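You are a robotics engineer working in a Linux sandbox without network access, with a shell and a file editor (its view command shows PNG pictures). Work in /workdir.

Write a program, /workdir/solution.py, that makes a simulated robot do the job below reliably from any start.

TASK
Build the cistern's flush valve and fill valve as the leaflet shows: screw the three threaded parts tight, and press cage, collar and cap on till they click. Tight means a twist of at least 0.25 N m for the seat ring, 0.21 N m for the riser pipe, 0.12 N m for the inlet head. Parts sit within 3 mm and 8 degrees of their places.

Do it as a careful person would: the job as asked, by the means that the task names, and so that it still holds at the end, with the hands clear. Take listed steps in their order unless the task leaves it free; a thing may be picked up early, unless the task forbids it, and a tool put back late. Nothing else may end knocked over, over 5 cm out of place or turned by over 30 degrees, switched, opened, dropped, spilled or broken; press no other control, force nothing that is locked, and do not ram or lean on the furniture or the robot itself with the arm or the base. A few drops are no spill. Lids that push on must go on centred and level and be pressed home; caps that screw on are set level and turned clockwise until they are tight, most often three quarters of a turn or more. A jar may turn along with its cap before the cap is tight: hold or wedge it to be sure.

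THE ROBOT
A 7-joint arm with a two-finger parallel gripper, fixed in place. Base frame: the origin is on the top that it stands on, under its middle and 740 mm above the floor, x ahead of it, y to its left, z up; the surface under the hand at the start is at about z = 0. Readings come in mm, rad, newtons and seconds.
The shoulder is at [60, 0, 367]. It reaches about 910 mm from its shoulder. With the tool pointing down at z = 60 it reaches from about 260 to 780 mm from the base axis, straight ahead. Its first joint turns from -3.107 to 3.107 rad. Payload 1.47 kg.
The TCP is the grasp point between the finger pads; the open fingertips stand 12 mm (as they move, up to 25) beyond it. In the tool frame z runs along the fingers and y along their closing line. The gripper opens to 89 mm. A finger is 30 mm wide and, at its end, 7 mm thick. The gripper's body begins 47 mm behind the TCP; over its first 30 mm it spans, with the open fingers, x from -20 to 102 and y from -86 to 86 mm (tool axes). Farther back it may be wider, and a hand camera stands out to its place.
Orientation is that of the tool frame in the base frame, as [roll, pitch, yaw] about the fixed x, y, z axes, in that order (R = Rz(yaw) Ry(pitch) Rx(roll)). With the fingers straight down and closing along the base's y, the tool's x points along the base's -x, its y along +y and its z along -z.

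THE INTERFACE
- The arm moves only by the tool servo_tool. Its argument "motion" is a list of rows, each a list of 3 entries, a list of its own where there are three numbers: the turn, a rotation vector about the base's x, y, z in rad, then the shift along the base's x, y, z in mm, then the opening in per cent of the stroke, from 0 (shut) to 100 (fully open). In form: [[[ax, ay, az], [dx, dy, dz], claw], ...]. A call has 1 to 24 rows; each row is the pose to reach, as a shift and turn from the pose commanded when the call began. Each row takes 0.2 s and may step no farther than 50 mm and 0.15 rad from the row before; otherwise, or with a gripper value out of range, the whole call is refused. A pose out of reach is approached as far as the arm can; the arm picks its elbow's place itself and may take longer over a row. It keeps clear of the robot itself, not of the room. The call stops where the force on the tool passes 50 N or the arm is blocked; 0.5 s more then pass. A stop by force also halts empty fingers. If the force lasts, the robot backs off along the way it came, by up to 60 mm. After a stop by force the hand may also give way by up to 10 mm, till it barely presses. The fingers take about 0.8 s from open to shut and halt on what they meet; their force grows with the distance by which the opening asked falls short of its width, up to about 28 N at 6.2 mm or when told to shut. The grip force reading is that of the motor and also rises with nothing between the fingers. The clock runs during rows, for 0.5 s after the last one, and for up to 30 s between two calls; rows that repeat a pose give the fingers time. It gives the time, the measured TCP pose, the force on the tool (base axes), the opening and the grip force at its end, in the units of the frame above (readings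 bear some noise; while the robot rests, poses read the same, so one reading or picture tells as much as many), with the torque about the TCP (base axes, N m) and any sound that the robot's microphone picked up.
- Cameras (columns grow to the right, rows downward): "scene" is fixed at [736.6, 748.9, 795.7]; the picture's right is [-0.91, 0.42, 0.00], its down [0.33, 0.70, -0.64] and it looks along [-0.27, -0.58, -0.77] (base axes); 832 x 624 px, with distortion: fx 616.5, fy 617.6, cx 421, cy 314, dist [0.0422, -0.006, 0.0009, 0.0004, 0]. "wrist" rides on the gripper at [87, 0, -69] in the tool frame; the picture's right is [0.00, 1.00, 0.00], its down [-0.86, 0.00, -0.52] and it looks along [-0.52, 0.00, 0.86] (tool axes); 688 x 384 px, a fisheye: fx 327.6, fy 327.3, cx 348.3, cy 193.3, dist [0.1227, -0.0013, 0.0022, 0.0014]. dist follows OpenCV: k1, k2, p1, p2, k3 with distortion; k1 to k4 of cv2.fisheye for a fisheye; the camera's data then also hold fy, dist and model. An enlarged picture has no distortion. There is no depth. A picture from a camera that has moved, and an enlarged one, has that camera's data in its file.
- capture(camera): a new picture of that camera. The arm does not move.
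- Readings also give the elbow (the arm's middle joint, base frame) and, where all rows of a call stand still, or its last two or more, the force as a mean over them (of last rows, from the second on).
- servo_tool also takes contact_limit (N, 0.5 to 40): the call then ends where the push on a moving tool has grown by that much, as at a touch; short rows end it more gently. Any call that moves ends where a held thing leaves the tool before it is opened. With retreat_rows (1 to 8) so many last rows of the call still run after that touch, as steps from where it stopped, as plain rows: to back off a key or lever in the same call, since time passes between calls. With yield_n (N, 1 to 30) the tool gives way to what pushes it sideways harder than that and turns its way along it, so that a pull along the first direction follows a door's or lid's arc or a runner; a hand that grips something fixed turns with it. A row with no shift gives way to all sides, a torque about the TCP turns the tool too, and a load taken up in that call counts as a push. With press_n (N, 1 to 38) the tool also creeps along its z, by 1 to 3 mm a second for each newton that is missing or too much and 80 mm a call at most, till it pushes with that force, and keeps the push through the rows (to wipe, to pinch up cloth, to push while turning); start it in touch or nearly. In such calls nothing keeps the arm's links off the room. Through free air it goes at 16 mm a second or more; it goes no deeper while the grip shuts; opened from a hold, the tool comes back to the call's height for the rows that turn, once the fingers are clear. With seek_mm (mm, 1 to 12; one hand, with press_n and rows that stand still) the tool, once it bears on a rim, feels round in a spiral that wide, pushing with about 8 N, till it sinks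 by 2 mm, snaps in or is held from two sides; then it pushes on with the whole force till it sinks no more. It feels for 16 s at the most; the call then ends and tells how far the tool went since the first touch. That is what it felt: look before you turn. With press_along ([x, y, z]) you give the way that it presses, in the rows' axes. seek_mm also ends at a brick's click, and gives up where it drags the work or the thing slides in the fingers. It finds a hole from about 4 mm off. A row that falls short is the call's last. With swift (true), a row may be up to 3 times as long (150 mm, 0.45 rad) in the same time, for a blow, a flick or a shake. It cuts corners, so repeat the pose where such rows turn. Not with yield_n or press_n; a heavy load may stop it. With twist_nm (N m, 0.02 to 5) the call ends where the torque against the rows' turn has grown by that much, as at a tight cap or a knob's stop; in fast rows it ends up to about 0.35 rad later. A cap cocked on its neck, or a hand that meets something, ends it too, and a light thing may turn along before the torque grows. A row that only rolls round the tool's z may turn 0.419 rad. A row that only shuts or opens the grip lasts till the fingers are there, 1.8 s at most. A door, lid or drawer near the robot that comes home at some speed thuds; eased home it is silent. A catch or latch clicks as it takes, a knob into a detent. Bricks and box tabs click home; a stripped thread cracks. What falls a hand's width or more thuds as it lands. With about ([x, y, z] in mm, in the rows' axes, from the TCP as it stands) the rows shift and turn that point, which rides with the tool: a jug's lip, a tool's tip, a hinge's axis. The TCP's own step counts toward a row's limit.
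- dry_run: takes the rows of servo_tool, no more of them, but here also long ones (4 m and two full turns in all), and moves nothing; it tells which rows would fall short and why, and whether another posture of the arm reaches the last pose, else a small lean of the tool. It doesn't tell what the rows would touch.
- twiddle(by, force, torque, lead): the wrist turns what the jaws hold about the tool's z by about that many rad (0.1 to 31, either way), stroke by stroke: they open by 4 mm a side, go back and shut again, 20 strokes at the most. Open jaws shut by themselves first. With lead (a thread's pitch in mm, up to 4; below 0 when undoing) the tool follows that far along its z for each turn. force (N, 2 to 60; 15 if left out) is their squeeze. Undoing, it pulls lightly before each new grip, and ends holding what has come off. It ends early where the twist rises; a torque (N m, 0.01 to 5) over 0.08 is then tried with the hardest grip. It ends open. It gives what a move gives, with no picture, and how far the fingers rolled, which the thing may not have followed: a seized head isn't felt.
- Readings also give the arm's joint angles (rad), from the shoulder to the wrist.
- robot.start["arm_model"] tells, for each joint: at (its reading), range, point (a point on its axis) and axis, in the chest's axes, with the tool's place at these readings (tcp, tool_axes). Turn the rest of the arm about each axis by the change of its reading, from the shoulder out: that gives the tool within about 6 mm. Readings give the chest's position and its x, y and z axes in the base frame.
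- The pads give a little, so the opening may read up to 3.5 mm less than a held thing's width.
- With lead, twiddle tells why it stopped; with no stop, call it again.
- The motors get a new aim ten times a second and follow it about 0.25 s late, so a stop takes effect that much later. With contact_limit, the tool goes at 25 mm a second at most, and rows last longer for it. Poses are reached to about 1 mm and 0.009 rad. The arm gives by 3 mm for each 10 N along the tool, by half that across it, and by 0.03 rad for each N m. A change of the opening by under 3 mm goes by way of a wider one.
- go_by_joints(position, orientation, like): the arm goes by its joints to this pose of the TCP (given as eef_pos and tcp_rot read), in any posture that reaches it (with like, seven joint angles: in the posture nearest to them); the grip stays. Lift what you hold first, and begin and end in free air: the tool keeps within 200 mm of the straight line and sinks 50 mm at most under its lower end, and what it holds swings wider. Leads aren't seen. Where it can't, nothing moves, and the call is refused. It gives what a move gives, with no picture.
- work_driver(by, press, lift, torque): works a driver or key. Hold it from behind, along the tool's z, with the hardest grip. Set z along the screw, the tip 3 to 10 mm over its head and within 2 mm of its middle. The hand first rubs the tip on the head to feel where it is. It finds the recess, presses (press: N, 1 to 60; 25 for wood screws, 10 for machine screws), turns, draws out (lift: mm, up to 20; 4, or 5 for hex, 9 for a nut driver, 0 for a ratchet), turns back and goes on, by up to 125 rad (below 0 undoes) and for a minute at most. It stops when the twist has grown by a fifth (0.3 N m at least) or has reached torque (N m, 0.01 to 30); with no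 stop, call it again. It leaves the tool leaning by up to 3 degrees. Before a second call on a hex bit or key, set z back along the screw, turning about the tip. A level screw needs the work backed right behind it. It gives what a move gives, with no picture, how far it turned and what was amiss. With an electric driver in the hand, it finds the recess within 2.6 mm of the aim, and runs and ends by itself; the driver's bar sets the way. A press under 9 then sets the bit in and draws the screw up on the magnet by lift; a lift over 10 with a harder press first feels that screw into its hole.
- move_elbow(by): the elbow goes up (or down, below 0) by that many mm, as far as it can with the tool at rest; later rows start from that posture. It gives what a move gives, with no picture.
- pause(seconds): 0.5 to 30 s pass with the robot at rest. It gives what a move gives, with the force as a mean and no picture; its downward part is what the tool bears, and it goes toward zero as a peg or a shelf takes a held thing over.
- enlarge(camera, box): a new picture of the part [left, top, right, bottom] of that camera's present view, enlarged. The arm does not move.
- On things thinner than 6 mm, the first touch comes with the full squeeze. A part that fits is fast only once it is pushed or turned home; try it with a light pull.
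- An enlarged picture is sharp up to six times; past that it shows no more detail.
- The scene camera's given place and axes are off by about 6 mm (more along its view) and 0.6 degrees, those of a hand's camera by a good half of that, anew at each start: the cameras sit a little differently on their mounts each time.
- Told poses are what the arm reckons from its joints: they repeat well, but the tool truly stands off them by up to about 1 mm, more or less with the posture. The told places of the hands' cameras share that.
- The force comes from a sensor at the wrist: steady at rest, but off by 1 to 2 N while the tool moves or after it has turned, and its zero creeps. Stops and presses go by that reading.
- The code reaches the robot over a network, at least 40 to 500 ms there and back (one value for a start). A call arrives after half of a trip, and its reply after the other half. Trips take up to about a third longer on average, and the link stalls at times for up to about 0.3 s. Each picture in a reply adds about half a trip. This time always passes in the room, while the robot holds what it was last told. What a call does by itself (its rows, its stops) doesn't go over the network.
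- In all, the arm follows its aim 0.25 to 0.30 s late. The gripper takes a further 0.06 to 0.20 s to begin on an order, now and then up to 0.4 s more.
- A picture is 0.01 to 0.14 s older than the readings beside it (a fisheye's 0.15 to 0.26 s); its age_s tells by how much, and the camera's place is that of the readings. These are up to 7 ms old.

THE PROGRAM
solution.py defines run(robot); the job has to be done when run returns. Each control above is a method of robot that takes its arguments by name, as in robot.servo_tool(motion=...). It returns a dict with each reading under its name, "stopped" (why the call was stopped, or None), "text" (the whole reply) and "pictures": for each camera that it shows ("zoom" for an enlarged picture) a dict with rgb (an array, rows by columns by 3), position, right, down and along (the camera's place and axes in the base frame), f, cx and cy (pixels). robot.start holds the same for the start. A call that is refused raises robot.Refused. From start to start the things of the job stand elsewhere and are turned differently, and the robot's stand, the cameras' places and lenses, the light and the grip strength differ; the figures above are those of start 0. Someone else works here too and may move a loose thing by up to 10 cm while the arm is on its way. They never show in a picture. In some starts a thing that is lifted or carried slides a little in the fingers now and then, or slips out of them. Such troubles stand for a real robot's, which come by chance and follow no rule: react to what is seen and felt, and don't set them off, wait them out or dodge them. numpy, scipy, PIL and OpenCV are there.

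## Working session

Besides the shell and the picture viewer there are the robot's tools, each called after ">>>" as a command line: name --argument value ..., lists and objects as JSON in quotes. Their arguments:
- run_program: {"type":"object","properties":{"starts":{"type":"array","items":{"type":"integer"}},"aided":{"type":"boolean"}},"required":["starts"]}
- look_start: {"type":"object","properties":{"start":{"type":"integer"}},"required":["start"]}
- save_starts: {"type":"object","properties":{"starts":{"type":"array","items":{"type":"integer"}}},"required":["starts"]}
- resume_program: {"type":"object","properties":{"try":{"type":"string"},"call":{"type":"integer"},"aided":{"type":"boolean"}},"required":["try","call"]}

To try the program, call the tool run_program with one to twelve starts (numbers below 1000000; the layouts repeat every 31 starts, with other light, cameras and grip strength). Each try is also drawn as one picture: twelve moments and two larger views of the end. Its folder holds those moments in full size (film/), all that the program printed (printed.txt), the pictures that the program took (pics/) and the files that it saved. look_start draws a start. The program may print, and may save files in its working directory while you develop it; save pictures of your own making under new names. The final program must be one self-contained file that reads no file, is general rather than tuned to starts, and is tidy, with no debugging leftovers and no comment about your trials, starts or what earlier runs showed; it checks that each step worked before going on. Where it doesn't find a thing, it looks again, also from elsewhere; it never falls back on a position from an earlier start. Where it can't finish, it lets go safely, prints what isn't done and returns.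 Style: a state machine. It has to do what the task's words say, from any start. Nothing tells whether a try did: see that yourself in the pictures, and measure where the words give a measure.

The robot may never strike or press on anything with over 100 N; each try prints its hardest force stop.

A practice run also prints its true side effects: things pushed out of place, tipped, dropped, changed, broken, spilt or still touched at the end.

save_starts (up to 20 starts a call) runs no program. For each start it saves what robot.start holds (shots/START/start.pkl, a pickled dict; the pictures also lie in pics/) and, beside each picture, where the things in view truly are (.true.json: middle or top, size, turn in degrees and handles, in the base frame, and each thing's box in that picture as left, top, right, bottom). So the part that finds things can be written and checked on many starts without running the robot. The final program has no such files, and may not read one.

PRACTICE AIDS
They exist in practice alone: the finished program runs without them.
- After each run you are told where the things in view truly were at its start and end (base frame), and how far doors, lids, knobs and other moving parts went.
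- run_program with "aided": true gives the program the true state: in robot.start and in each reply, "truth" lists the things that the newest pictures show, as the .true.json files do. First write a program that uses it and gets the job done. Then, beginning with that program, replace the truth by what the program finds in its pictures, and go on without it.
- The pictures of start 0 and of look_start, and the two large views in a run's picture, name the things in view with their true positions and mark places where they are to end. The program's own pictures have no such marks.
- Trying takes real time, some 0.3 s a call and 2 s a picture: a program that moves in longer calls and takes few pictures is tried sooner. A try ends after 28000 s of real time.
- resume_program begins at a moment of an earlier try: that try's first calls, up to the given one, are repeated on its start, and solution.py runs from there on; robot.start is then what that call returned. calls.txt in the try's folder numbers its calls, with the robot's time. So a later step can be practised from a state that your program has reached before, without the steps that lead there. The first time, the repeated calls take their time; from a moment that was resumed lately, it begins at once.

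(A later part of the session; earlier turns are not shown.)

```bash
cd /workdir && cat src/70_bench.py src/80_job.py
```

```text
# ---------------------------------------------------------------------------------------- what is where

GOOD_FIT = 0.45
TALLEST_PART = Block(np.array([0.0, 0.0, 75.0]), np.eye(3), (1200, 1200, 75))
LEAFLET_SLOPE = turn([np.radians(62), 0.0, 0.0])


def within_reach(point):
    return 90 < level_distance(point, SHOULDER) < 930 and ROBOT_BODY[0].distance(at_height(point, 50)) > -20


class Bench:
    """Finds the things on the table, remembers their places and takes the hand safely among them."""

    def __init__(self, robot, arm):
        self.robot, self.arm, self.cameras = robot, arm, Cameras(robot, arm)
        self.loose, self.mounted = {}, {}
        self.base = self.peg_block = None
        self.leaflet = []

    @property
    def missing(self):
        held = self.arm.held and self.arm.held.shape
        return [s for s in PARTS if s not in self.loose and s not in self.mounted and s is not held]

    def obstacles(self, but=None):
        things = [t for t in (*self.loose.values(), *self.mounted.values()) if t.shape is not but]
        return things + ROBOT_BODY + self.leaflet + (self.peg_block or []) + ([self.base] if self.base else [])

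    def route_to(self, goal):
        obstacles = self.obstacles()
        if any(shape.height > 80 for shape in self.missing):
            obstacles.append(TALLEST_PART)
        width = max(self.arm.opening, self.arm.claw * STROKE / 100)
        return route(self.arm.polar(), goal.polar(), width, obstacles, self.arm.held)

    def travel(self, goal):
        self.arm.glide(self.route_to(goal))

    def outlook(self, point, height, rolls=ROLLS, aside=0.0):
        """A free pose at this height from which the hand camera sees the point."""
        azimuth = bearing(point - SHOULDER)
        poses, costs = [], []
        for roll in rolls:
            wish = at_height(point + aside * heading(azimuth + roll), height)
            values = Pose(wish, facing(azimuth + roll)).polar()
            values[0], values[3] = np.clip(values[0], 220, 620), np.clip(values[3], ROLLS[0], ROLLS[-1])
            poses.append(Pose.from_polar(values))
            costs.append(level_distance(poses[-1].position, wish) + 15 * abs(values[3] - self.arm.polar()[3]))
        gaps = hand_clearances(poses, STROKE, self.obstacles())
        return poses[np.argmin(np.array(costs) - 20 * np.minimum(gaps, 45))]

    # The base, the leaflet and the cameras

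    def spot_base(self, camera):
        """Looks for the pale base with its two stubs; tells whether it was seen."""
        view = self.cameras.wide(camera)
        view.balance = view.table_balance(self.base.middle if self.base else view.meet(view.centre, 0))
        centres = at_height(SHOULDER, 0) + level_grid(700, 14)
        if self.base:
            centres = at_height(self.base.middle, 0) + level_grid(84, 14)
        centres = centres[view.shows(view.project(centres))]
        if not len(centres):
            return False
        inside = np.vstack([border(106, 44, FLOOR_Z), border(85, 25, FLOOR_Z)])
        score, middle, yaw = find_panel(view, "white", inside, border(135, 75, 20), centres, np.arange(18) * np.pi / 18)
        ways = [[home_in(view, Thing.standing(shape, middle + way * offset * heading(yaw), FLOOR_Z), 20)
                 for shape, offset in STUB_OFFSETS.items()] for way in (1, -1)]
        stubs = max(ways, key=lambda pair: pair[0].quality + pair[1].quality)
        note("base", camera, score, [[s.quality for s in w] for w in ways])
        if score < 0.55 or min(stub.quality for stub in stubs) < 0.12:
            return False
        self.cameras.balances[camera] = view.balance
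        self.place_base(stubs)
        return True

    def place_base(self, stubs):
        self.mounted.update({stub.shape: stub for stub in stubs})
        along = unit(at_height(stubs[1].middle - stubs[0].middle, 0))
        middle = at_height(stubs[0].middle - STUB_OFFSETS[OUTLET] * along, FLOOR_Z / 2)
        self.base = Block(middle, turn(bearing(along) * UP), (115, 53, FLOOR_Z / 2))

    def spot_leaflet(self, view):
        def on_sheet(points):
            return points @ LEAFLET_SLOPE.T + 132 * UP

        yaw = bearing(self.base.axes[:, 0])
        centres = at_height(self.base.middle + 300 * self.base.axes[:, 1], 0) + level_grid(200, 14)
        score, middle, yaw = find_panel(view, "white", on_sheet(np.vstack([border(203, 141), border(170, 110)])),
                                        on_sheet(border(218, 156)), centres, yaw + np.arange(-6, 7) / 10)
        note("leaflet", score, middle + 27 * heading(yaw + np.pi / 2), np.degrees(yaw))
        self.leaflet = [Block(middle + 132 * UP, turn(yaw * UP) @ LEAFLET_SLOPE, (222, 158, 10)),
                        Block(middle + 125 * UP + 80 * heading(yaw + np.pi / 2), turn(yaw * UP), (222, 50, 125))]

    def spot_peg_block(self, view):
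        foot = at_height(self.loose[RISER].middle, 0)
        _, _, yaw = find_panel(view, "wood", border(76, 18, PEG_BLOCK_Z), border(100, 42, 7), foot[None],
                               np.arange(36) * np.pi / 36)
        self.peg_block = [Block(foot + 7 * UP, turn(yaw * UP), (87, 28, 7))] + [
            Block(foot + 20 * UP + side * 58 * heading(yaw), turn(yaw * UP), (13, 13, 20)) for side in (-1, 1)]

    def sight_stubs(self, camera, reach):
        sightings = []
        for index, shape in enumerate(STUB_OFFSETS):
            view = self.cameras.close_up(camera, self.mounted[shape], reach)
            if view:
                screens = self.arm.fingers()
                seen = fit(view, home_in(view, self.mounted[shape], reach, screens, False), 4.0, 0.004, screens)
                note("stub", camera, shape.name, seen.top, seen.quality, view=view, things=[seen])
                if seen.quality > GOOD_FIT:
                    sightings.append((view, index, view.project(seen.middle), np.linalg.norm(seen.middle - view.eye)))
        return sightings

    def calibrate(self):
        """Looks at the stubs from several sides, which shows both their places and the cameras' mounts."""
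        sightings = []
        side = 1 if self.arm.polar()[3] > 0 else -1
        for roll, height, aside in ((2.1, 340, 70), (0.7, 205, 0), (-0.7, 205, 40), (-2.1, 205, 0)):
            rolls = side * roll + np.radians([0, -15, 15, -30, 30])
            self.travel(self.outlook(self.base.middle, height, rolls, aside))
            if not sightings and not self.spot_base("wrist"):
                continue
            sightings += self.sight_stubs("wrist", 14)
            if sightings:
                self.place_base(self.cameras.calibrate("wrist", sightings, self.stubs(), 20.0))
                note("mount", self.cameras.mounts["wrist"], [s.foot for s in self.stubs()])
        if min(sum(sighting[1] == index for sighting in sightings) for index in (0, 1)) < 2:
            raise Setback("the stubs of the base were not seen well enough")

    def stubs(self):
        return [self.mounted[shape] for shape in STUB_OFFSETS]

    def stand_back(self):
        """Takes the hand high up, to where it hides least of the work from the scene camera."""
        scene, now = self.cameras.present("scene"), self.arm.polar()
        work = scene.project(self.base.middle + np.outer(np.arange(-600, 601, 100), self.base.axes[:, 0]))
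        poses = [Pose.from_polar([280, bearing(self.base.middle - SHOULDER) + swing, 430, np.clip(now[3], -1.5, 1.5), 0, 0])
                 for swing in (0, -0.4, 0.4, -0.8)]
        self.travel(max(poses, key=lambda p: min(np.linalg.norm(work - scene.project(p.position), axis=1).min(), 170)))

    # The loose parts

    def measure(self, view, rough, reach, floors=(0.0,)):
        """The best fit of a loose part near a rough place."""
        shape, screens = rough.shape, self.arm.fingers()
        standing = abs(rough.axis[2]) > 0.99
        if standing:
            axes = [UP] if shape.reversible else [UP, -UP]
            doubts = (3.0, 3.0, 0.5), 0.002
        else:
            ends = [rough.axis] if shape.reversible else [rough.axis, rough.axis * [-1, -1, 1]]
            axes = [turn(k * UP * 3 / max(shape.height, 25)) @ end for end in ends for k in range(-2, 3)]
            doubts = (3.0, 3.0, 3.0), 0.08
        best = Thing(shape, rough.middle, rough.axis)
        for floor in floors:
            guesses = [home_in(view, Thing(shape, at_height(rough.middle, floor + shape.depth_below_middle(axis)), axis),
                               reach, screens, shape.colour not in ("white", "grey")) for axis in axes]
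            for guess in sorted(guesses, key=lambda t: -t.quality)[:2]:
                seen = fit(view, guess, *doubts, screens, reaches=(2.5, 1.5, 0.8, 0.4, 0.3)[int(standing):])
                best = max(best, seen, key=lambda t: t.quality)
            if best.quality > GOOD_FIT + 0.15:
                break
        return best

    def floors_near(self, thing):
        """The heights of the surfaces on which a part near this place may rest."""
        if thing.shape is RISER and thing.lean < 0.1:
            return [PEG_BLOCK_Z, 0.0]
        blocks = [self.base] + (self.peg_block or [])[:1]
        return [0.0] + [2.0 * block.half[2] for block in blocks if block.distance(thing.middle) < 45]

    def unclaimed(self, view, point):
        """Whether a part at this point could be one that is not known yet."""
        pixel = view.project(point)
        for thing in (*self.loose.values(), *self.mounted.values()):
            spine = view.project(np.linspace(thing.foot, thing.top, 9))
            if np.linalg.norm(spine - pixel, axis=1).min() < 0.5 * thing.shape.radius * view.scale(thing.middle):
                return False
        return True

    def look_round(self, camera, fallen):
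        """Searches one view for the parts whose place is not known."""
        view = self.cameras.wide(camera)

        def open_table(point):
            return within_reach(point) and not any(b.hides(point[None] + 45 * UP, view.eye)[0] for b in self.leaflet[:1])

        for shape in self.missing:
            floor = PEG_BLOCK_Z if shape is RISER and not fallen else 0.0
            found = scan(view, shape, fallen_axes(shape) if fallen else [UP], floor, open_table)
            for rough in [t for t in found if t.quality > 0.2 and self.unclaimed(view, t.middle)][:3]:
                if shape not in self.loose:
                    self.identify(camera, rough)
        if RISER in self.loose and not self.peg_block:
            self.spot_peg_block(view)

    def identify(self, camera, rough):
        """Looks closely at a likely place, and notes the part of that colour which fits it best."""
        view = self.cameras.close_up(camera, rough, 15)
        if not view:
            return
        alike = [s for s in PARTS if s.colour == rough.shape.colour and s not in self.mounted
                 and abs(np.log(s.size / rough.shape.size)) < 0.5]
        fits = [self.measure(view, Thing(s, rough.middle, rough.axis), 18, self.floors_near(rough)[:1]) for s in alike]
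        best = max(fits, key=lambda t: t.quality)
        note("identify", camera, rough.shape.name, rough.quality, [(t.shape.name, t.quality) for t in fits], best.middle,
             best.axis, view=view, things=[best])
        if best.quality > GOOD_FIT:
            self.loose[best.shape] = best

    def search(self, wanted):
        """Looks with both cameras, from one place after another, till the wanted parts are found."""
        def done():
            return all(shape in self.loose for shape in wanted)

        def look(cameras):
            for fallen in (False, True):
                for camera in cameras:
                    if not done():
                        self.look_round(camera, fallen)

        self.stand_back()
        look(["scene"])
        for along, across in ((250, 0), (0, -120), (-300, 0), (450, -150), (0, 120), (-550, -150), (250, -300), (-250, -350)):
            if not done():
                self.travel(self.outlook(self.base.middle + self.base.axes @ [along, across, 0], 340, aside=110))
                look(["wrist", "scene"])
        return done()

    def inspect(self, shape):
        """Measures a loose part under the hand, and its neighbours; forgets the part if it has gone."""
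        known = self.loose[shape]
        neighbours = [t for t in self.loose.values() if t is not known and t.distance(known.middle) < 130]
        if neighbours:
            wide = self.cameras.wide("wrist")
            for thing in neighbours:
                if wide.shows(wide.project(thing.middle)):
                    seen = home_in(wide, thing, 14, self.arm.fingers())
                    if seen.quality > 0.35:
                        self.loose[thing.shape] = seen
        view = self.cameras.close_up("wrist", known, 16)
        seen = view and self.measure(view, known, 25, self.floors_near(known))
        note("inspect", shape.name, seen and (seen.middle, seen.axis, seen.quality, seen.middle - known.middle), view=view,
             things=[seen])
        if not seen or seen.quality < GOOD_FIT:
            del self.loose[shape]
            raise Setback(f"the {shape.name} is not where it was")
        self.loose[shape] = seen
        return seen


class Job:
    def __init__(self, robot):
        self.robot, self.arm = robot, Arm(robot)
        self.bench = Bench(robot, self.arm)
        self.cameras = self.bench.cameras

    def survey(self):
        bench = self.bench
        assert bench.spot_base("scene")
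        bench.spot_leaflet(self.cameras.present("scene"))
        from_scene = bench.sight_stubs("scene", 14)
        bench.calibrate()
        self.cameras.calibrate("scene", from_scene, bench.stubs(), 0.01)
        bench.spot_leaflet(self.cameras.present("scene"))
        bench.search(PARTS)

    def pick(self, step):
        bench, arm = self.bench, self.arm
        last = None
        for _ in range(4):
            thing = bench.loose[step.part]
            azimuth = bearing(thing.middle - SHOULDER)
            opening = step.width + 16
            poses = [Pose(thing.point(step.band[0] + tip_depth(step.width)), facing(azimuth + r)) for r in ROLLS]
            gaps = np.array([hand_clearances([p.shifted(z * UP) for z in (0, 20, 50, 90, 140)], opening, bench.obstacles(step.part)).min() for p in poses])
            k = np.argmax(np.minimum(gaps, 20) - 2 * np.abs(ROLLS - arm.polar()[3]))
            grasp = poses[k]
            if last and np.linalg.norm(last.position - grasp.position) < 12 and np.linalg.norm(last.turn_to(grasp)) < 0.1:
                break
            arm.claw = 100 * opening / STROKE
            bench.travel(grasp.shifted((thing.shape.height - step.band[0] + 25) * UP))
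            bench.inspect(step.part)
            last = grasp
        arm.move(grasp.shifted((thing.shape.height - step.band[0] + 8) * UP), 10)
        touched = arm.feel(grasp, 6)
        arm.open_to(0)
        note("gripped", gaps[k], touched, arm.opening, arm.reply["grasp_force"], arm.force)
        held = arm.pose.to_tool(bench.loose.pop(step.part))
        arm.held, arm.held_width = Thing(step.part, held.middle * [1, 0, 1], unit(held.axis * [1, 0, 1])), arm.opening
        arm.rise(35, 12)

    def line_up(self, step):
        bench, arm = self.bench, self.arm
        guide = bench.mounted[step.guide]
        top = max(t.top[2] for t in bench.mounted.values() if level_distance(t.middle, guide.middle) < 30)
        rest = bench.mounted[step.bearer].point(step.rest)

        def carrying(foot, yaw):
            rotation = facing(yaw)
            rotation = turn_between(rotation @ arm.held.axis, UP) @ rotation
            return Pose(foot - rotation @ arm.held.foot, rotation)

        azimuth = bearing(guide.middle - SHOULDER)
        gaps = np.array([hand_clearances([carrying(rest + z * UP, azimuth + r) for z in (15, 40, 80)], step.width + 12,
                                         [o for o in bench.obstacles() if level_distance(o.middle, guide.middle) > 30 and o is not bench.base]).min() for r in ROLLS])
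        yaw = azimuth + ROLLS[np.argmax(np.minimum(gaps, 30) - 2 * np.abs(ROLLS - (1.5 if step.twist else arm.polar()[3])))]
        note("gaps", gaps.round())
        bench.travel(carrying(at_height(guide.top, top + 18) - 20 * heading(yaw), yaw))
        view = self.cameras.close_up("wrist", arm.pose.to_world(arm.held), 8)
        guess = arm.pose.to_world(arm.held)
        seen = fit(view, guess, (2, 0.5, 2), (0.004, 0.05, 0.004), arm.fingers(), axes=arm.pose.rotation, reaches=(2, 1.2, .7, .4, .3))
        now = arm.pose.to_tool(seen)
        note("in hand", now.middle, now.axis, now.middle - arm.held.middle, now.axis - arm.held.axis, seen.quality, view=view, things=[seen])
        arm.held = now
        view = self.cameras.close_up("wrist", guide, 6)
        screens = arm.fingers() + [seen] + [t for t in bench.mounted.values() if t is not guide]
        found = fit(view, guide, (1, 1, 0.5), 0.02 if step.guide is TUBE else 0.004, screens, reaches=(2, 1.2, .7, .4, .3))
        note("guide", found.top, found.axis, found.top - guide.top, found.quality, view=view, things=[found], screens=screens)
        above = carrying(at_height(found.top, top + 4), yaw)
        arm.move(above.shifted(8 * UP), 12)
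        arm.move(above, 4)
        note("above", arm.pose.to_world(arm.held).foot - found.top)
        goal = carrying(at_height(found.top, rest[2]), yaw)
        stack = [t for t in bench.mounted.values() if level_distance(t.middle, guide.middle) < 30] + [bench.base]
        lifts = np.arange(-1, 40, 0.5)
        spare = lifts[np.argmax(hand_clearances([goal.shifted(z * UP) for z in lifts], arm.opening, stack) > 0)]
        touched = arm.feel(goal.shifted((spare + (4 if spare > 8 else 0)) * UP), 6, 3)
        note("lowered", spare, touched, arm.pose.to_world(arm.held).foot - rest, arm.force, arm.reply["wrist_torque"], arm.sounds)
        return rest, yaw

    def verify(self, step, rest):
        arm, bench = self.arm, self.bench
        arm.rise(step.part.height - step.band[0] + 30)
        guess = Thing.standing(step.part, rest, rest[2])
        view = self.cameras.close_up("wrist", guess, 10)
        screens = arm.fingers() + list(bench.mounted.values())
        fits = [fit(view, guess.moved(z * UP), (0.7, 0.7, 3), 0.02, screens, reaches=(2, 1.2, .7, .4, .3)) for z in (-3, 0, 3, 6)]
        seen = max(fits, key=lambda t: t.quality)
        note("verify", seen.foot - rest, seen.axis, [t.quality for t in fits], view=view, things=[seen], screens=screens)
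        bench.mounted[step.part] = seen
```

```bash
cd /workdir && cat dev/devnote.py dev/lib.py dev/mont.py dev/e8.py dev/e9.py dev/e7.py; ls runs shots | head -80; ls shots/0 shots/0/pics
```

```text
import os, pickle, time
_N = [0]; _ARM = []
def _fmt(a):
    if isinstance(a, np.ndarray): return '[' + ' '.join(f'{x:.3f}' if np.abs(a).max() <= 1.0001 else f'{x:.2f}'.rstrip('0').rstrip('.') for x in a.ravel()) + ']'
    if isinstance(a, (list, tuple)): return '(' + ', '.join(_fmt(x) for x in a) + ')'
    if isinstance(a, (float, np.floating)): return f'{a:.2f}'
    return str(a)
def note(*args, view=None, things=(), screens=()):
    tag = ''
    if view is not None:
        _N[0] += 1; tag = f' <n{_N[0]:03d}>'
        im = np.clip(view.rgb, 0, 255).astype(np.uint8)[..., ::-1].copy()
        for t in things:
            if t is not None:
                for u in view.outline(t, max(1.0, 5 / view.scale(t.middle)), screens)[1]:
                    if np.abs(u).max() < 5000: cv2.circle(im, tuple(int(x) for x in np.round(u * 16)), 18, (255, 0, 255), -1, cv2.LINE_AA, 4)
        cv2.imwrite(f'n{_N[0]:03d}.jpg', im)
    print(f"{_ARM[0].reply['clock'] if _ARM else 0:6.1f}", *[_fmt(a) for a in args], tag)
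class Logged:
    """dev: counts and logs calls"""
    def __init__(self, robot, first=0):
        self._r, self.n, self.start, self.Refused = robot, first, robot.start, robot.Refused
        self._f = open('log.txt', 'w')
    def __getattr__(self, name):
        def call(**a):
            self.n += 1
            b = {k: v for k, v in a.items() if k != 'motion'}
            if 'motion' in a: b['rows'] = len(a['motion']); b['last'] = _fmt([np.array(a['motion'][-1][0]), np.array(a['motion'][-1][1]), a['motion'][-1][2]])
            try:
                r = getattr(self._r, name)(**a)
            except Exception as e:
                print(self.n, name, b, 'REFUSED', e, file=self._f, flush=True); raise
            print(self.n, name, b, '->', '' if name in ('enlarge', 'capture') else ' | '.join(l for l in r['text'].splitlines() if not l.startswith('chest')), file=self._f, flush=True)
            return r
        return call
def short(arm): return ' | '.join(l for l in arm.reply['text'].splitlines() if not l.startswith(('chest','elbow','joint','clock')))
import sys,json,pickle,time,glob,os
os.environ['OPENBLAS_NUM_THREADS']='1'
sys.path.insert(0,'/workdir/dev')
for _f in sorted(glob.glob('/workdir/src/*.py')): exec(compile(open(_f).read(),_f,'exec'))
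from mont import mont
from PIL import Image
np.set_printoptions(suppress=True,precision=3,linewidth=170)
def shot(s):
    st=pickle.load(open(f'/workdir/shots/{s}/start.pkl','rb')); T={}
    for c in('scene','wrist'): T.update({t['name']:t for t in json.load(open(f'/workdir/shots/{s}/pics/000_{c}.true.json'))['things']})
    return st,T
def loadpic(path):
    p=json.load(open(path[:-4]+'.json')); p={k:(np.array(v) if isinstance(v,list) else v) for k,v in p.items()}; p['rgb']=np.array(Image.open(path).convert('RGB')); return p
def draw(v,things,screens=()):
    im=np.clip(v.rgb,0,255).astype(np.uint8).copy()
    for t in things:
        for u in v.outline(t,1.0,screens)[1]: cv2.circle(im,tuple(int(x) for x in np.round(u*16)),14,(255,0,255),-1,cv2.LINE_AA,4)
    return Image.fromarray(im)
def rectify(v,c,z,half,res):
    g=np.arange(-half,half,res); P=np.stack(np.meshgrid(g+c[0],-g+c[1],[z]),-1)[:,:,0]
    return cv2.remap(v.rgb,v.project(P).astype(np.float32),None,cv2.INTER_LINEAR)
import sys,glob
from PIL import Image, ImageDraw
def mont(fs,out,cols=4,w=480,h=None):
    ims=[f if isinstance(f,Image.Image) else Image.open(f).convert('RGB') for f in fs]
    h=h or int(w*ims[0].height/ims[0].width)
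    rows=(len(ims)+cols-1)//cols
    M=Image.new('RGB',(cols*w,rows*h))
    for i,im in enumerate(ims):
        s=min(w/im.width,h/im.height); t=im.resize((int(im.width*s),int(im.height*s)),Image.LANCZOS)
        if isinstance(fs[i],str): ImageDraw.Draw(t).text((3,3),fs[i].split('/')[-1],fill=(255,255,0))
        M.paste(t,((i%cols)*w,(i//cols)*h))
    M.save(out,quality=90)
if __name__=='__main__':
    mont(sys.argv[4:],sys.argv[1],int(sys.argv[2]),int(sys.argv[3]))
def run(robot):
    robot = Logged(robot, 209)
    J = Job(robot); arm = J.arm; _ARM.append(arm); B = J.bench
    J.cameras.mounts['wrist'] = np.array([-2.66, 1.02, -1.83, 0.00046, 0.0033, 0.0011])
    v = J.cameras.wide('wrist')
    T = {t['name']: t for t in robot.capture(camera='scene')['truth']}
    B.place_base([Thing.standing(OUTLET, [355.84, -280.25], 30), Thing.standing(INLET, [240.56, -280.11], 30)])
    J.cameras.balances['wrist'] = v.table_balance(B.base.middle)
    for step in STEPS[:8]:
        r = B.mounted[step.bearer].point(step.rest); B.mounted[step.part] = Thing.standing(step.part, r, r[2])
    for step in STEPS[8:]:
        B.loose[step.part] = Thing.standing(step.part, T[step.part.name]['centre'])
    note(arm.reply['elbow'], arm.reply['joint angles'])
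    arm.rise(130, 40)
    v = arm.aim.polar()
    arm.call('go_by_joints', position=arm.aim.position.tolist(), orientation=Rotation.from_matrix(arm.aim.rotation).as_euler('xyz').tolist(), like=[v[1], -0.2, 0, 2.3, 0, 1.1, -v[3]]); note(arm.reply['elbow'], arm.reply['joint angles'], short(arm)); arm.forget_aim()
    def roll(by, step, **o):
        n = int(abs(by) / step) + 1; a = arm.aim
        return arm.follow([a.turned(turn(-by * k / n * UP), a.position).shifted(-UP * (max(by, 0) * k / n * 2 / 6.283)) for k in range(1, n + 1)], **o)
    def tr(name):
        return [(t['centre'], t['yaw'], t['tilt'], t['foot_top_z']) for t in robot.capture(camera='scene')['truth'] if t['name'] == name]
    for step in STEPS[8:]:
        note('=====', step.part.name, robot.n)
        J.pick(step)
        rest, yaw = J.line_up(step)
        note('call', robot.n, tr(step.part.name))
        if step.twist:
            stops = 0
            for i in range(12):
                s = roll(arm.polar()[3] + 2.0, 0.3 if not stops else 0.08, twist_nm=0.12 + 0.08 * stops); note('stroke', short(arm), tr(step.part.name))
                stops += bool(s)
                if stops > 3: break
                arm.open_to(step.width + 8); roll(arm.polar()[3] - (2.0 if not stops else -1), 0.4); arm.open_to(0)
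        if step.click is not None and step.part is not CAGE:
            for i in range(2):
                arm.feel(arm.aim.shifted(-6 * UP), 5 + 4 * i, 1); note(arm.pose.to_world(arm.held).foot - rest, short(arm), tr(step.part.name))
        arm.open_to(step.width + 12)
        note(short(arm), tr(step.part.name))
        if step.click is not None:
            top = rest[2] + step.part.height + tip_depth(step.click)
            arm.move(Pose(at_height(arm.aim.position, top + 14), arm.aim.rotation)); arm.open_to(step.click)
            for lim in (3, 8, 15, 22, 30):
                arm.feel(Pose(at_height(arm.aim.position, top - 14), arm.aim.rotation), lim, 2); note('press', lim, robot.n, arm.pose.position[2] - top, short(arm), tr(step.part.name))
        J.verify(step, rest)
    J.cameras.wide('scene')
    J.bench.stand_back()
def run(robot):
    robot = Logged(robot, 0)
    arm = Arm(robot); _ARM.append(arm); arm.claw = 0
    def tr():
        return [(t['name'], t['centre'], t['yaw'], t['tilt']) for t in robot.capture(camera='scene')['truth'] if t['name'] in ('guide cage', 'overflow collar', 'overflow tube')]
    def show(tag):
        r = arm.reply; note(tag, r['eef_pos'], r['ft_force'], r['wrist_torque'], bool(r['stopped']), r.get('heard'))
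        return 'heard' in r
    arm.move(arm.aim.shifted(-11 * UP), 2); show('on')
    out = unit(at_height(arm.aim.position - SHOULDER, 0)); a = arm.aim
    for d in (0.5, 1.0, 1.5, 0, -0.5, -1, -1.5, -2, -2.5, -3, -3.5, -4, -4.5, -5, -5.5, -6, -7, -8):
        arm.follow([a.shifted(d * out)])
        if show(d): break
    note(tr())
    arm.follow([a]); arm.open_to(52); arm.rise(28); arm.open_to(26); note(tr())
    for lim in (2, 3, 4, 6):
        arm.feel(arm.aim.shifted(-22 * UP), lim, 1.5)
        if show(('press', lim)): break
    arm.rise(70); arm.open_to(44); note(tr())
    c = np.array([355.6, -280.3, 149.0]); az = bearing(c - SHOULDER)
    R = facing(az + 0.7, -0.6); note('tool z', R[:, 2], 'x', R[:, 0])
    p = Pose(c - R @ [0, 0, tip_depth(44)] + 9 * UP, R)
    low = min((R @ [x, 0, tip_depth(44)] for x in (-13, 13)), key=lambda v: v[2])
    p = Pose(c - low, R)
    arm.move(p.shifted(120 * UP)); arm.move(p.shifted(70 * UP)); 
    for lim in (3, 6, 10):
        arm.feel(p.shifted(-10 * UP), lim, 4 if lim == 3 else 1.5)
        if show(('cage press', lim)): break
    note(tr()); robot.capture(camera='wrist')
    arm.rise(5); arm.open_to(72); arm.feel(p.shifted(-14 * UP), 3, 2); show('beside'); arm.open_to(0); show('grip')
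    for up in (3, 8):
        arm.feel(arm.aim.shifted(up * UP), 3, 1); show('lift'); note(tr())
        arm.feel(arm.aim.shifted(-(up + 6) * UP), 6, 1)
        if show('push'): break
    arm.open_to(72); show('open'); note(tr())
def run(robot):
    robot = Logged(robot, 0)
    arm = Arm(robot); _ARM.append(arm); arm.claw = 0
    name = 'seat ring' if arm.opening > 50 else 'riser pipe' if arm.opening < 25 else 'inlet head'
    def tr():
        t = [t for t in robot.capture(camera='scene')['truth'] if t['name'] == name][0]
        return t['centre'], t['yaw'], t['tilt']
    def tw(**a):
        arm.call('twiddle', **a); r = arm.reply
        note(a, r['eef_pos'], r['tcp_rot'], 'j7', r['joint angles'][6], 'elbow', r['elbow'], r['fingers rolled'], r['strokes'], r['stopped'], [l for l in r['text'].splitlines() if 'ound' in l or 'heard' in l], tr())
    note(arm.reply['tcp_rot'], arm.reply['joint angles'], tr())
    tw(by=25, lead=2, force=15, torque=0.08)
    for t in (0.12, 0.16, 0.21, 0.25, 0.3, 0.35, 0.4, 0.5, 0.7, 1.0):
        tw(by=1.5, lead=2, force=25, torque=t)
runs:
003_start0
004_start29
005_start0
006_start30
007_start30
008_start30
009_start30
010_start30
011_start30
012_start30
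013_start30
014_start30
015_start30
016_start30
017_start30
018_start30
019_start30

shots:
0
1
10
11
12
13
14
15
16
17
18
19
2
20
21
22
23
24
25
26
27
28
29
3
30
4
5
6
7
8
9
shots/0:
pics
start.pkl

shots/0/pics:
000_scene.json
000_scene.png
000_scene.true.json
000_wrist.json
000_wrist.png
000_wrist.true.json
```

View /workdir/start0/pics/000_scene.png

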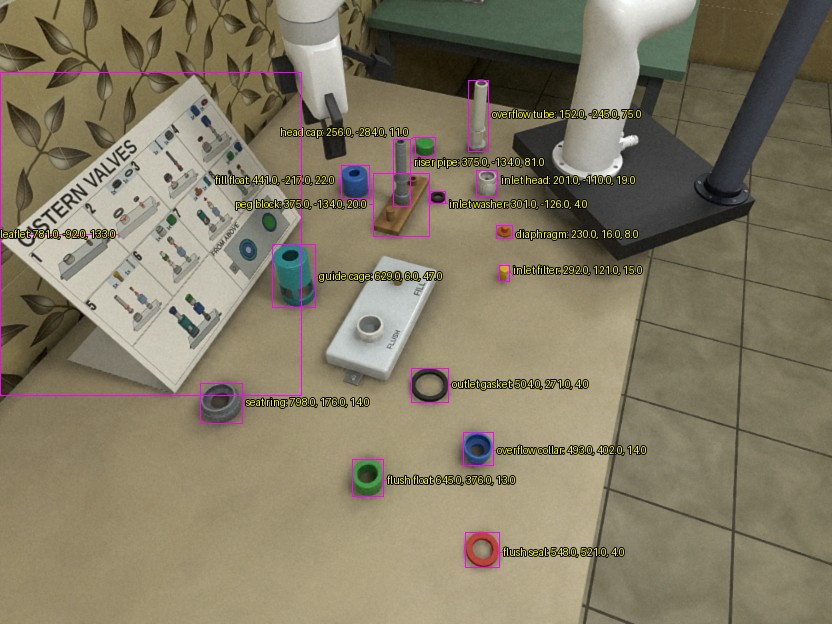

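```bash
cd /workdir && cat runs/016_start30/printed.txt | cut -c1-260 | head -150
```

```text
 576.5 (17.90, -164.20, 612.00) (-2.13, 0.56, 1.47, 2.18, 2.46, -1.02, -2.15) 
 587.8 (10.10, 77.00, 649.90) (-0.99, -0.49, -0.00, 2.39, -0.00, 1.25, 0.27) eef_pos: [240.8, -280.1, 367.1] | tcp_rot: [3.14, 0.0, -1.266] | ft_force: [0.1, 0.0, 0.1] | wrist_torque: [-0.01, 0.01, -0.01] | opening: 28.9 | grasp_force: 0.1 
 587.8 ===== flush float 213 
 594.2 inspect flush float ([679.77 -305.89 14.46], [0.002 -0.001 1.000], 0.95, [0.77 0.11 1.46])  <n001>
 599.9 gripped 128.34 False 39.70 22.40 [-0.100 0.000 0.000] 
 601.5 gaps [53 55 51 44 41 45 51 56 63 70 70 69 61 55 51] 
 607.4 in hand [0.24 -0.2 25.93] [0.002 0.001 -1.000] [0.011 -0.202 -0.411] [0.001 0.001 0.000] 0.93  <n002>
 607.4 guide [356.37 -280.87 203.91] [0.002 -0.002 1.000] [0.529 -0.616 0.909] 0.80  <n003>
 611.6 above [-0.51 0.1 2.76] 
 619.2 lowered 16.50 False [0.94 -0.52 20.77] [-0.100 0.100 0.100] (-0.02, -0.02, 0.00)  
 619.2 call 228 (((355.00, -280.00, 134.00), -147.00, 0, (121.00, 147.00))) 
 621.2 eef_pos: [356.7, -280.7, 161.9] | tcp_rot: [3.14, -0.002, -1.021] | ft_force: [-0.2, -0.1, -0.2] | mean force: [-0.2, 0.06, -0.12] | wrist_torque: [0.0, -0.03, 0.0] | opening: 52.9 | grasp_force: 0.0 (((356.00, -280.00, 116.00), -150.00, 0, (103.00, 129
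 624.6 verify [0.74 -0.36 2.1] [0.003 -0.003 1.000] (0.94, 0.94, 0.94, 0.64)  <n004>
 624.6 ===== inlet head 234 
 631.2 inspect inlet head ([207.91 -389.1 20.06], [0.000 -0.003 1.000], 0.87, [0.91 -0.1 1.56])  <n005>
 637.8 gripped 24.64 False 37.50 22.70 [0.100 -0.300 0.200] 
 639.5 gaps [72 72 67 59 53 52 55 63 70 67 59 57 61 71 68] 
 646.6 in hand [0.4 1.04 12.31] [0.012 0.002 -1.000] [0.19 1.04 0.06] [0.004 0.002 0.000] 0.81  <n006>
 646.6 guide [240.95 -280.32 172.97] [-0.005 0.000 1.000] [0.395 -0.206 0.973] 0.84  <n007>
 651.1 above [-0.21 -0.04 11.23] 
 653.7 lowered -1.00 True [1.01 -0.29 9.7] [0.400 0.100 0.400] (0.01, 0.03, 0.01)  
 653.7 call 248 (((240.00, -280.00, 182.00), -85.00, 0, (164.00, 201.00))) 
 657.5 stroke eef_pos: [239.8, -280.1, 195.1] | tcp_rot: [3.136, -0.012, -2.995] | ft_force: [-0.3, -0.4, 0.2] | wrist_torque: [0.04, 0.0, -0.06] | opening: 37.3 | grasp_force: 23.1 (((240.00, -280.00, 181.00), 71.00, 0, (163.00, 200.00))) 
 667.7 stroke eef_pos: [240.3, -279.8, 194.2] | tcp_rot: [-3.141, -0.012, -2.998] | ft_force: [-0.3, -0.2, 0.1] | wrist_torque: [-0.02, -0.04, -0.03] | opening: 38.1 | grasp_force: 23.2 (((240.00, -280.00, 180.00), -158.00, 0, (162.00, 199.00))) 
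 678.4 stroke eef_pos: [240.1, -280.0, 193.1] | tcp_rot: [3.14, -0.011, -3.0] | ft_force: [-0.1, -0.5, 0.4] | wrist_torque: [0.03, 0.01, -0.03] | opening: 37.5 | grasp_force: 22.6 (((240.00, -280.00, 179.00), -28.00, 0, (160.00, 197.00))) 
 688.7 stroke eef_pos: [239.9, -280.1, 191.8] | tcp_rot: [3.136, -0.014, -2.995] | ft_force: [-0.1, 0.0, -0.2] | wrist_torque: [0.01, -0.03, -0.05] | opening: 37.3 | grasp_force: 23.0 (((240.00, -280.00, 178.00), 103.00, 0, (159.00, 196.00))) 
 698.2 stroke eef_pos: [240.1, -280.1, 190.3] | tcp_rot: [3.138, -0.01, -2.091] | ft_force: [-0.9, -1.4, -0.3] | wrist_torque: [0.01, -0.02, -0.13] | opening: 37.5 | grasp_force: 23.4 | stopped in row 13: the torque grew by the amount asked; the commanded pose
 704.7 stroke eef_pos: [240.2, -280.0, 190.1] | tcp_rot: [3.138, -0.01, -2.161] | ft_force: [0.5, 0.2, -0.2] | wrist_torque: [-0.03, 0.05, -0.18] | opening: 38.1 | grasp_force: 22.7 | stopped in row 3: the torque grew by the amount asked; the commanded pose is
 711.3 stroke eef_pos: [240.1, -280.2, 190.1] | tcp_rot: [3.138, -0.011, -2.107] | ft_force: [0.3, 0.1, 0.0] | wrist_torque: [-0.02, 0.02, -0.21] | opening: 37.5 | grasp_force: 23.0 | stopped in row 3: the torque grew by the amount asked; the commanded pose is
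 717.6 stroke eef_pos: [240.2, -280.1, 190.1] | tcp_rot: [3.138, -0.01, -2.042] | ft_force: [0.7, 0.3, 0.0] | wrist_torque: [0.01, 0.0, -0.14] | opening: 37.3 | grasp_force: 22.5 | stopped in row 3: the torque grew by the amount asked; the commanded pose is no
 719.6 eef_pos: [240.2, -280.1, 190.0] | tcp_rot: [3.138, -0.01, -2.032] | ft_force: [-0.1, 0.3, -0.1] | mean force: [0.15, 0.13, -0.05] | wrist_torque: [-0.04, -0.01, 0.0] | opening: 50.5 | grasp_force: 0.0 (((240.00, -280.00, 176.00), -85.00, 0, (158.00, 195
 723.2 verify [-0.13 -0.32 3.84] [-0.004 -0.006 1.000] (0.37, 0.43, 0.87, 0.87)  <n008>
 723.2 ===== guide cage 291 
 731.4 inspect guide cage ([606.35 -75.38 47.99], [0.000 -0.001 1.000], 0.77, [1.35 -0.38 1.49])  <n009>
 737.5 gripped 130.73 False 55.60 23.30 [-0.100 0.100 0.200] 
 739.0 gaps [47 54 43 33 30 34 44 55 63 70 69 70 61 54 42] 
 744.2 in hand [-0.51 -0.73 52.93] [0.003 0.002 -1.000] [-0.239 -0.732 -0.284] [-0.002 0.002 -0.000] 0.71  <n010>
 744.2 guide [356.13 -280.69 204.08] [0.001 -0.000 1.000] [0.29 -0.44 1.08] 0.82  <n011>
 748.3 above [0.31 0.25 2.2] 
 761.0 lowered 2.00 False [0.1 -0.19 1.77] [-0.800 -0.400 -0.700] (0.11, 0.19, 0.01)  
 761.0 call 307 (((355.00, -280.00, 103.00), -9.00, 0, (56.00, 149.00))) 
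 762.8 eef_pos: [355.7, -281.0, 157.6] | tcp_rot: [3.142, -0.002, -1.81] | ft_force: [0.1, 0.1, 0.1] | mean force: [-0.33, 0.08, -0.07] | wrist_torque: [-0.01, 0.02, 0.0] | opening: 68.9 | grasp_force: 0.0 (((355.00, -280.00, 103.00), -10.00, 0, (56.00, 149.00
 768.6 press 3 313 0.18 eef_pos: [355.7, -280.4, 173.6] | tcp_rot: [3.142, -0.002, -1.81] | ft_force: [-0.1, 0.0, 0.6] | wrist_torque: [0.01, -0.03, 0.01] | opening: 33.5 | grasp_force: 0.1 | stopped in row 9: the force on the tool changed by as much as was as
 770.7 press 8 315 0.18 eef_pos: [356.1, -280.6, 173.6] | tcp_rot: [3.142, -0.002, -1.81] | ft_force: [0.1, 0.1, 0.6] | wrist_torque: [-0.02, 0.0, 0.0] | opening: 33.5 | grasp_force: 0.0 | stopped in row 4: the force on the tool changed by as much as was asked
 773.3 press 15 317 0.48 eef_pos: [356.6, -281.1, 173.9] | tcp_rot: [3.142, -0.002, -1.81] | ft_force: [0.0, 0.1, 0.8] | wrist_torque: [-0.01, 0.0, -0.01] | opening: 33.5 | grasp_force: 0.1 | stopped in row 6: the force on the tool changed by as much as was as
 776.1 press 22 319 0.58 eef_pos: [356.7, -281.1, 174.0] | tcp_rot: [3.138, 0.0, -1.81] | ft_force: [-0.3, -0.2, 1.9] | wrist_torque: [0.01, 0.02, -0.02] | opening: 33.5 | grasp_force: 0.1 | stopped in row 7: the force on the tool changed by as much as was ask
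 779.4 press 30 321 0.58 eef_pos: [357.0, -281.0, 174.0] | tcp_rot: [3.133, -0.002, -1.809] | ft_force: [-0.4, 0.2, 2.9] | wrist_torque: [0.1, -0.06, 0.03] | opening: 33.5 | grasp_force: 0.1 | stopped in row 8: the force on the tool changed by as much as was a
 782.7 verify [-0.29 -0.28 1.6] [0.002 0.002 1.000] (0.49, 0.77, 0.77, 0.77)  <n012>
 782.7 ===== diaphragm 325 
 791.3 inspect diaphragm ([-176.09 -440.89 9.35], [-0.002 -0.000 1.000], 0.95, [0.91 0.11 1.35])  <n013>
 796.5 gripped 87.54 False 11.90 22.80 [0.000 0.000 0.300] 
 798.1 gaps [84 81 80 79 80 81 79 79 81 83 86 86 85 82 80] 
 805.0 in hand [1.16 -0.33 23.91] [0.006 -0.001 -1.000] [0.721 -0.334 0.365] [0.006 -0.001 0.000] 0.80  <n014>
 805.0 guide [240.08 -280.74 196.69] [-0.003 -0.005 1.000] [-0.224 -0.101 -0.151] 0.88  <n015>
 809.4 above [-0.25 0.06 4.01] 
 811.1 lowered 3.00 False [-0.2 -0.7 3.46] [0.000 0.100 -0.300] (-0.01, 0.00, 0.00)  
 811.1 call 339 (((240.00, -281.00, 198.00), -61.00, 1, (190.00, 206.00))) 
 813.1 eef_pos: [240.5, -280.0, 223.2] | tcp_rot: [3.141, -0.009, -2.052] | ft_force: [-0.2, 0.1, -0.1] | mean force: [-0.11, 0.12, -0.05] | wrist_torque: [-0.02, -0.04, 0.0] | opening: 23.5 | grasp_force: 0.0 (((240.00, -281.00, 194.00), -61.00, 0, (186.00, 2
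 816.2 verify [-0.038 -0.897 -0.143] [-0.000 -0.002 1.000] (0.93, 0.93, 0.59, 0.42)  <n016>
 816.2 ===== overflow collar 345 
 823.5 inspect overflow collar ([472.26 -233.3 14.91], [0.003 -0.001 1.000], 0.81, [1.26 -0.3 0.91])  <n017>
 829.5 gripped 24.91 False 40.00 22.70 [-0.200 0.000 0.200] 
 831.0 gaps [76 72 69 69 71 69 69 72 77 84 91 83 76 71 69] 
 835.9 in hand [0.06 -0.12 22.8] [0.004 0.005 -1.000] [0.028 -0.125 -0.184] [0.003 0.005 0.000] 0.74  <n018>
 835.9 guide [356.68 -280.87 204.38] [0.000 0.001 1.000] [0.84 -0.62 1.38] 0.86  <n019>
 840.3 above [-0.54 0.04 2.81] 
 842.4 lowered -1.00 False [1.3 -1.19 1.3] [-0.9 1.3 4.7] (0.05, 0.14, 0.00)  
 842.4 call 359 (((356.00, -281.00, 207.00), -118.00, 0, (193.00, 221.00))) 
 844.9 [1.7 -1.59 1.4] eef_pos: [357.4, -281.6, 230.7] | tcp_rot: [3.134, -0.007, -0.756] | ft_force: [-0.5, 0.0, 0.9] | wrist_torque: [0.01, -0.04, 0.0] | opening: 40.0 | grasp_force: 22.7 | heard: pop | stopped in row 5: the force on the tool changed by as m
 847.7 [1.35 -1.24 1.4] eef_pos: [357.0, -281.2, 230.7] | tcp_rot: [3.134, -0.009, -0.756] | ft_force: [0.4, 0.0, 0.5] | wrist_torque: [-0.05, 0.0, 0.0] | opening: 40.0 | grasp_force: 23.0 | stopped in row 7: the force on the tool changed by as much as was ask
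 849.5 eef_pos: [356.8, -280.9, 230.5] | tcp_rot: [3.134, -0.005, -0.759] | ft_force: [0.0, 0.0, -0.4] | mean force: [0.02, 0.15, -0.24] | wrist_torque: [0.0, 0.0, 0.0] | opening: 52.4 | grasp_force: 0.1 (((355.00, -279.00, 207.00), -118.00, 0, (193.00, 221.00
 855.3 press 3 369 0.75 eef_pos: [356.5, -280.5, 246.1] | tcp_rot: [3.135, -0.005, -0.759] | ft_force: [0.2, 0.0, 0.8] | wrist_torque: [0.01, 0.02, 0.0] | opening: 26.5 | grasp_force: 0.0 | stopped in row 9: the force on the tool changed by as much as was aske
 857.6 press 8 371 0.55 eef_pos: [357.6, -281.3, 245.9] | tcp_rot: [3.135, -0.003, -0.759] | ft_force: [-0.2, 0.1, 0.3] | wrist_torque: [0.0, -0.02, 0.0] | opening: 26.5 | grasp_force: 0.1 | stopped in row 5: the force on the tool changed by as much as was ask
 860.3 press 15 373 0.55 eef_pos: [358.1, -281.8, 245.9] | tcp_rot: [3.136, -0.007, -0.759] | ft_force: [-0.1, 0.1, 1.6] | wrist_torque: [0.05, -0.01, 0.0] | opening: 26.5 | grasp_force: 0.0 | stopped in row 6: the force on the tool changed by as much as was a
 863.4 press 22 375 0.85 eef_pos: [360.0, -283.4, 246.2] | tcp_rot: [3.138, -0.013, -0.761] | ft_force: [-0.7, 0.7, 3.7] | wrist_torque: [-0.01, 0.04, 0.01] | opening: 21.6 | grasp_force: 0.0 | stopped in row 8: the force on the tool changed by as much as was 
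 866.4 press 30 377 0.55 eef_pos: [363.9, -287.3, 245.9] | tcp_rot: [3.136, -0.023, -0.761] | ft_force: [-2.6, 2.3, 25.8] | wrist_torque: [0.24, 0.28, -0.01] | opening: 27.5 | grasp_force: 3.3 (((358.00, -283.00, 207.00), -118.00, 2, (192.00, 222.00))) 
Traceback (most recent call last):
  File "solution.py", line 1315, in run
    J.verify(step, rest)
    ~~~~~~~~^^^^^^^^^^^^
  File "solution.py", line 1226, in verify
    arm.rise(step.part.height - step.band[0] + 30)
    ~~~~~~~~^^^^^^^^^^^^^^^^^^^^^^^^^^^^^^^^^^^^^^
  File "solution.py", line 664, in rise
    self.move(self.aim.shifted(by * UP), step)
    ~~~~~~~~~^^^^^^^^^^^^^^^^^^^^^^^^^^^^^^^^^
  File "solution.py", line 661, in move
    self.glide(straight(self.aim, goal, step))
    ~~~~~~~~~~^^^^^^^^^^^^^^^^^^^^^^^^^^^^^^^^
  File "solution.py", line 658, in glide
    raise Setback(f"a free move ended early ({stopped})")
<run_path>.Setback: a free move ended early (stopped in row 3: the held thing left the tool; the commanded pose is now the measured one)
```

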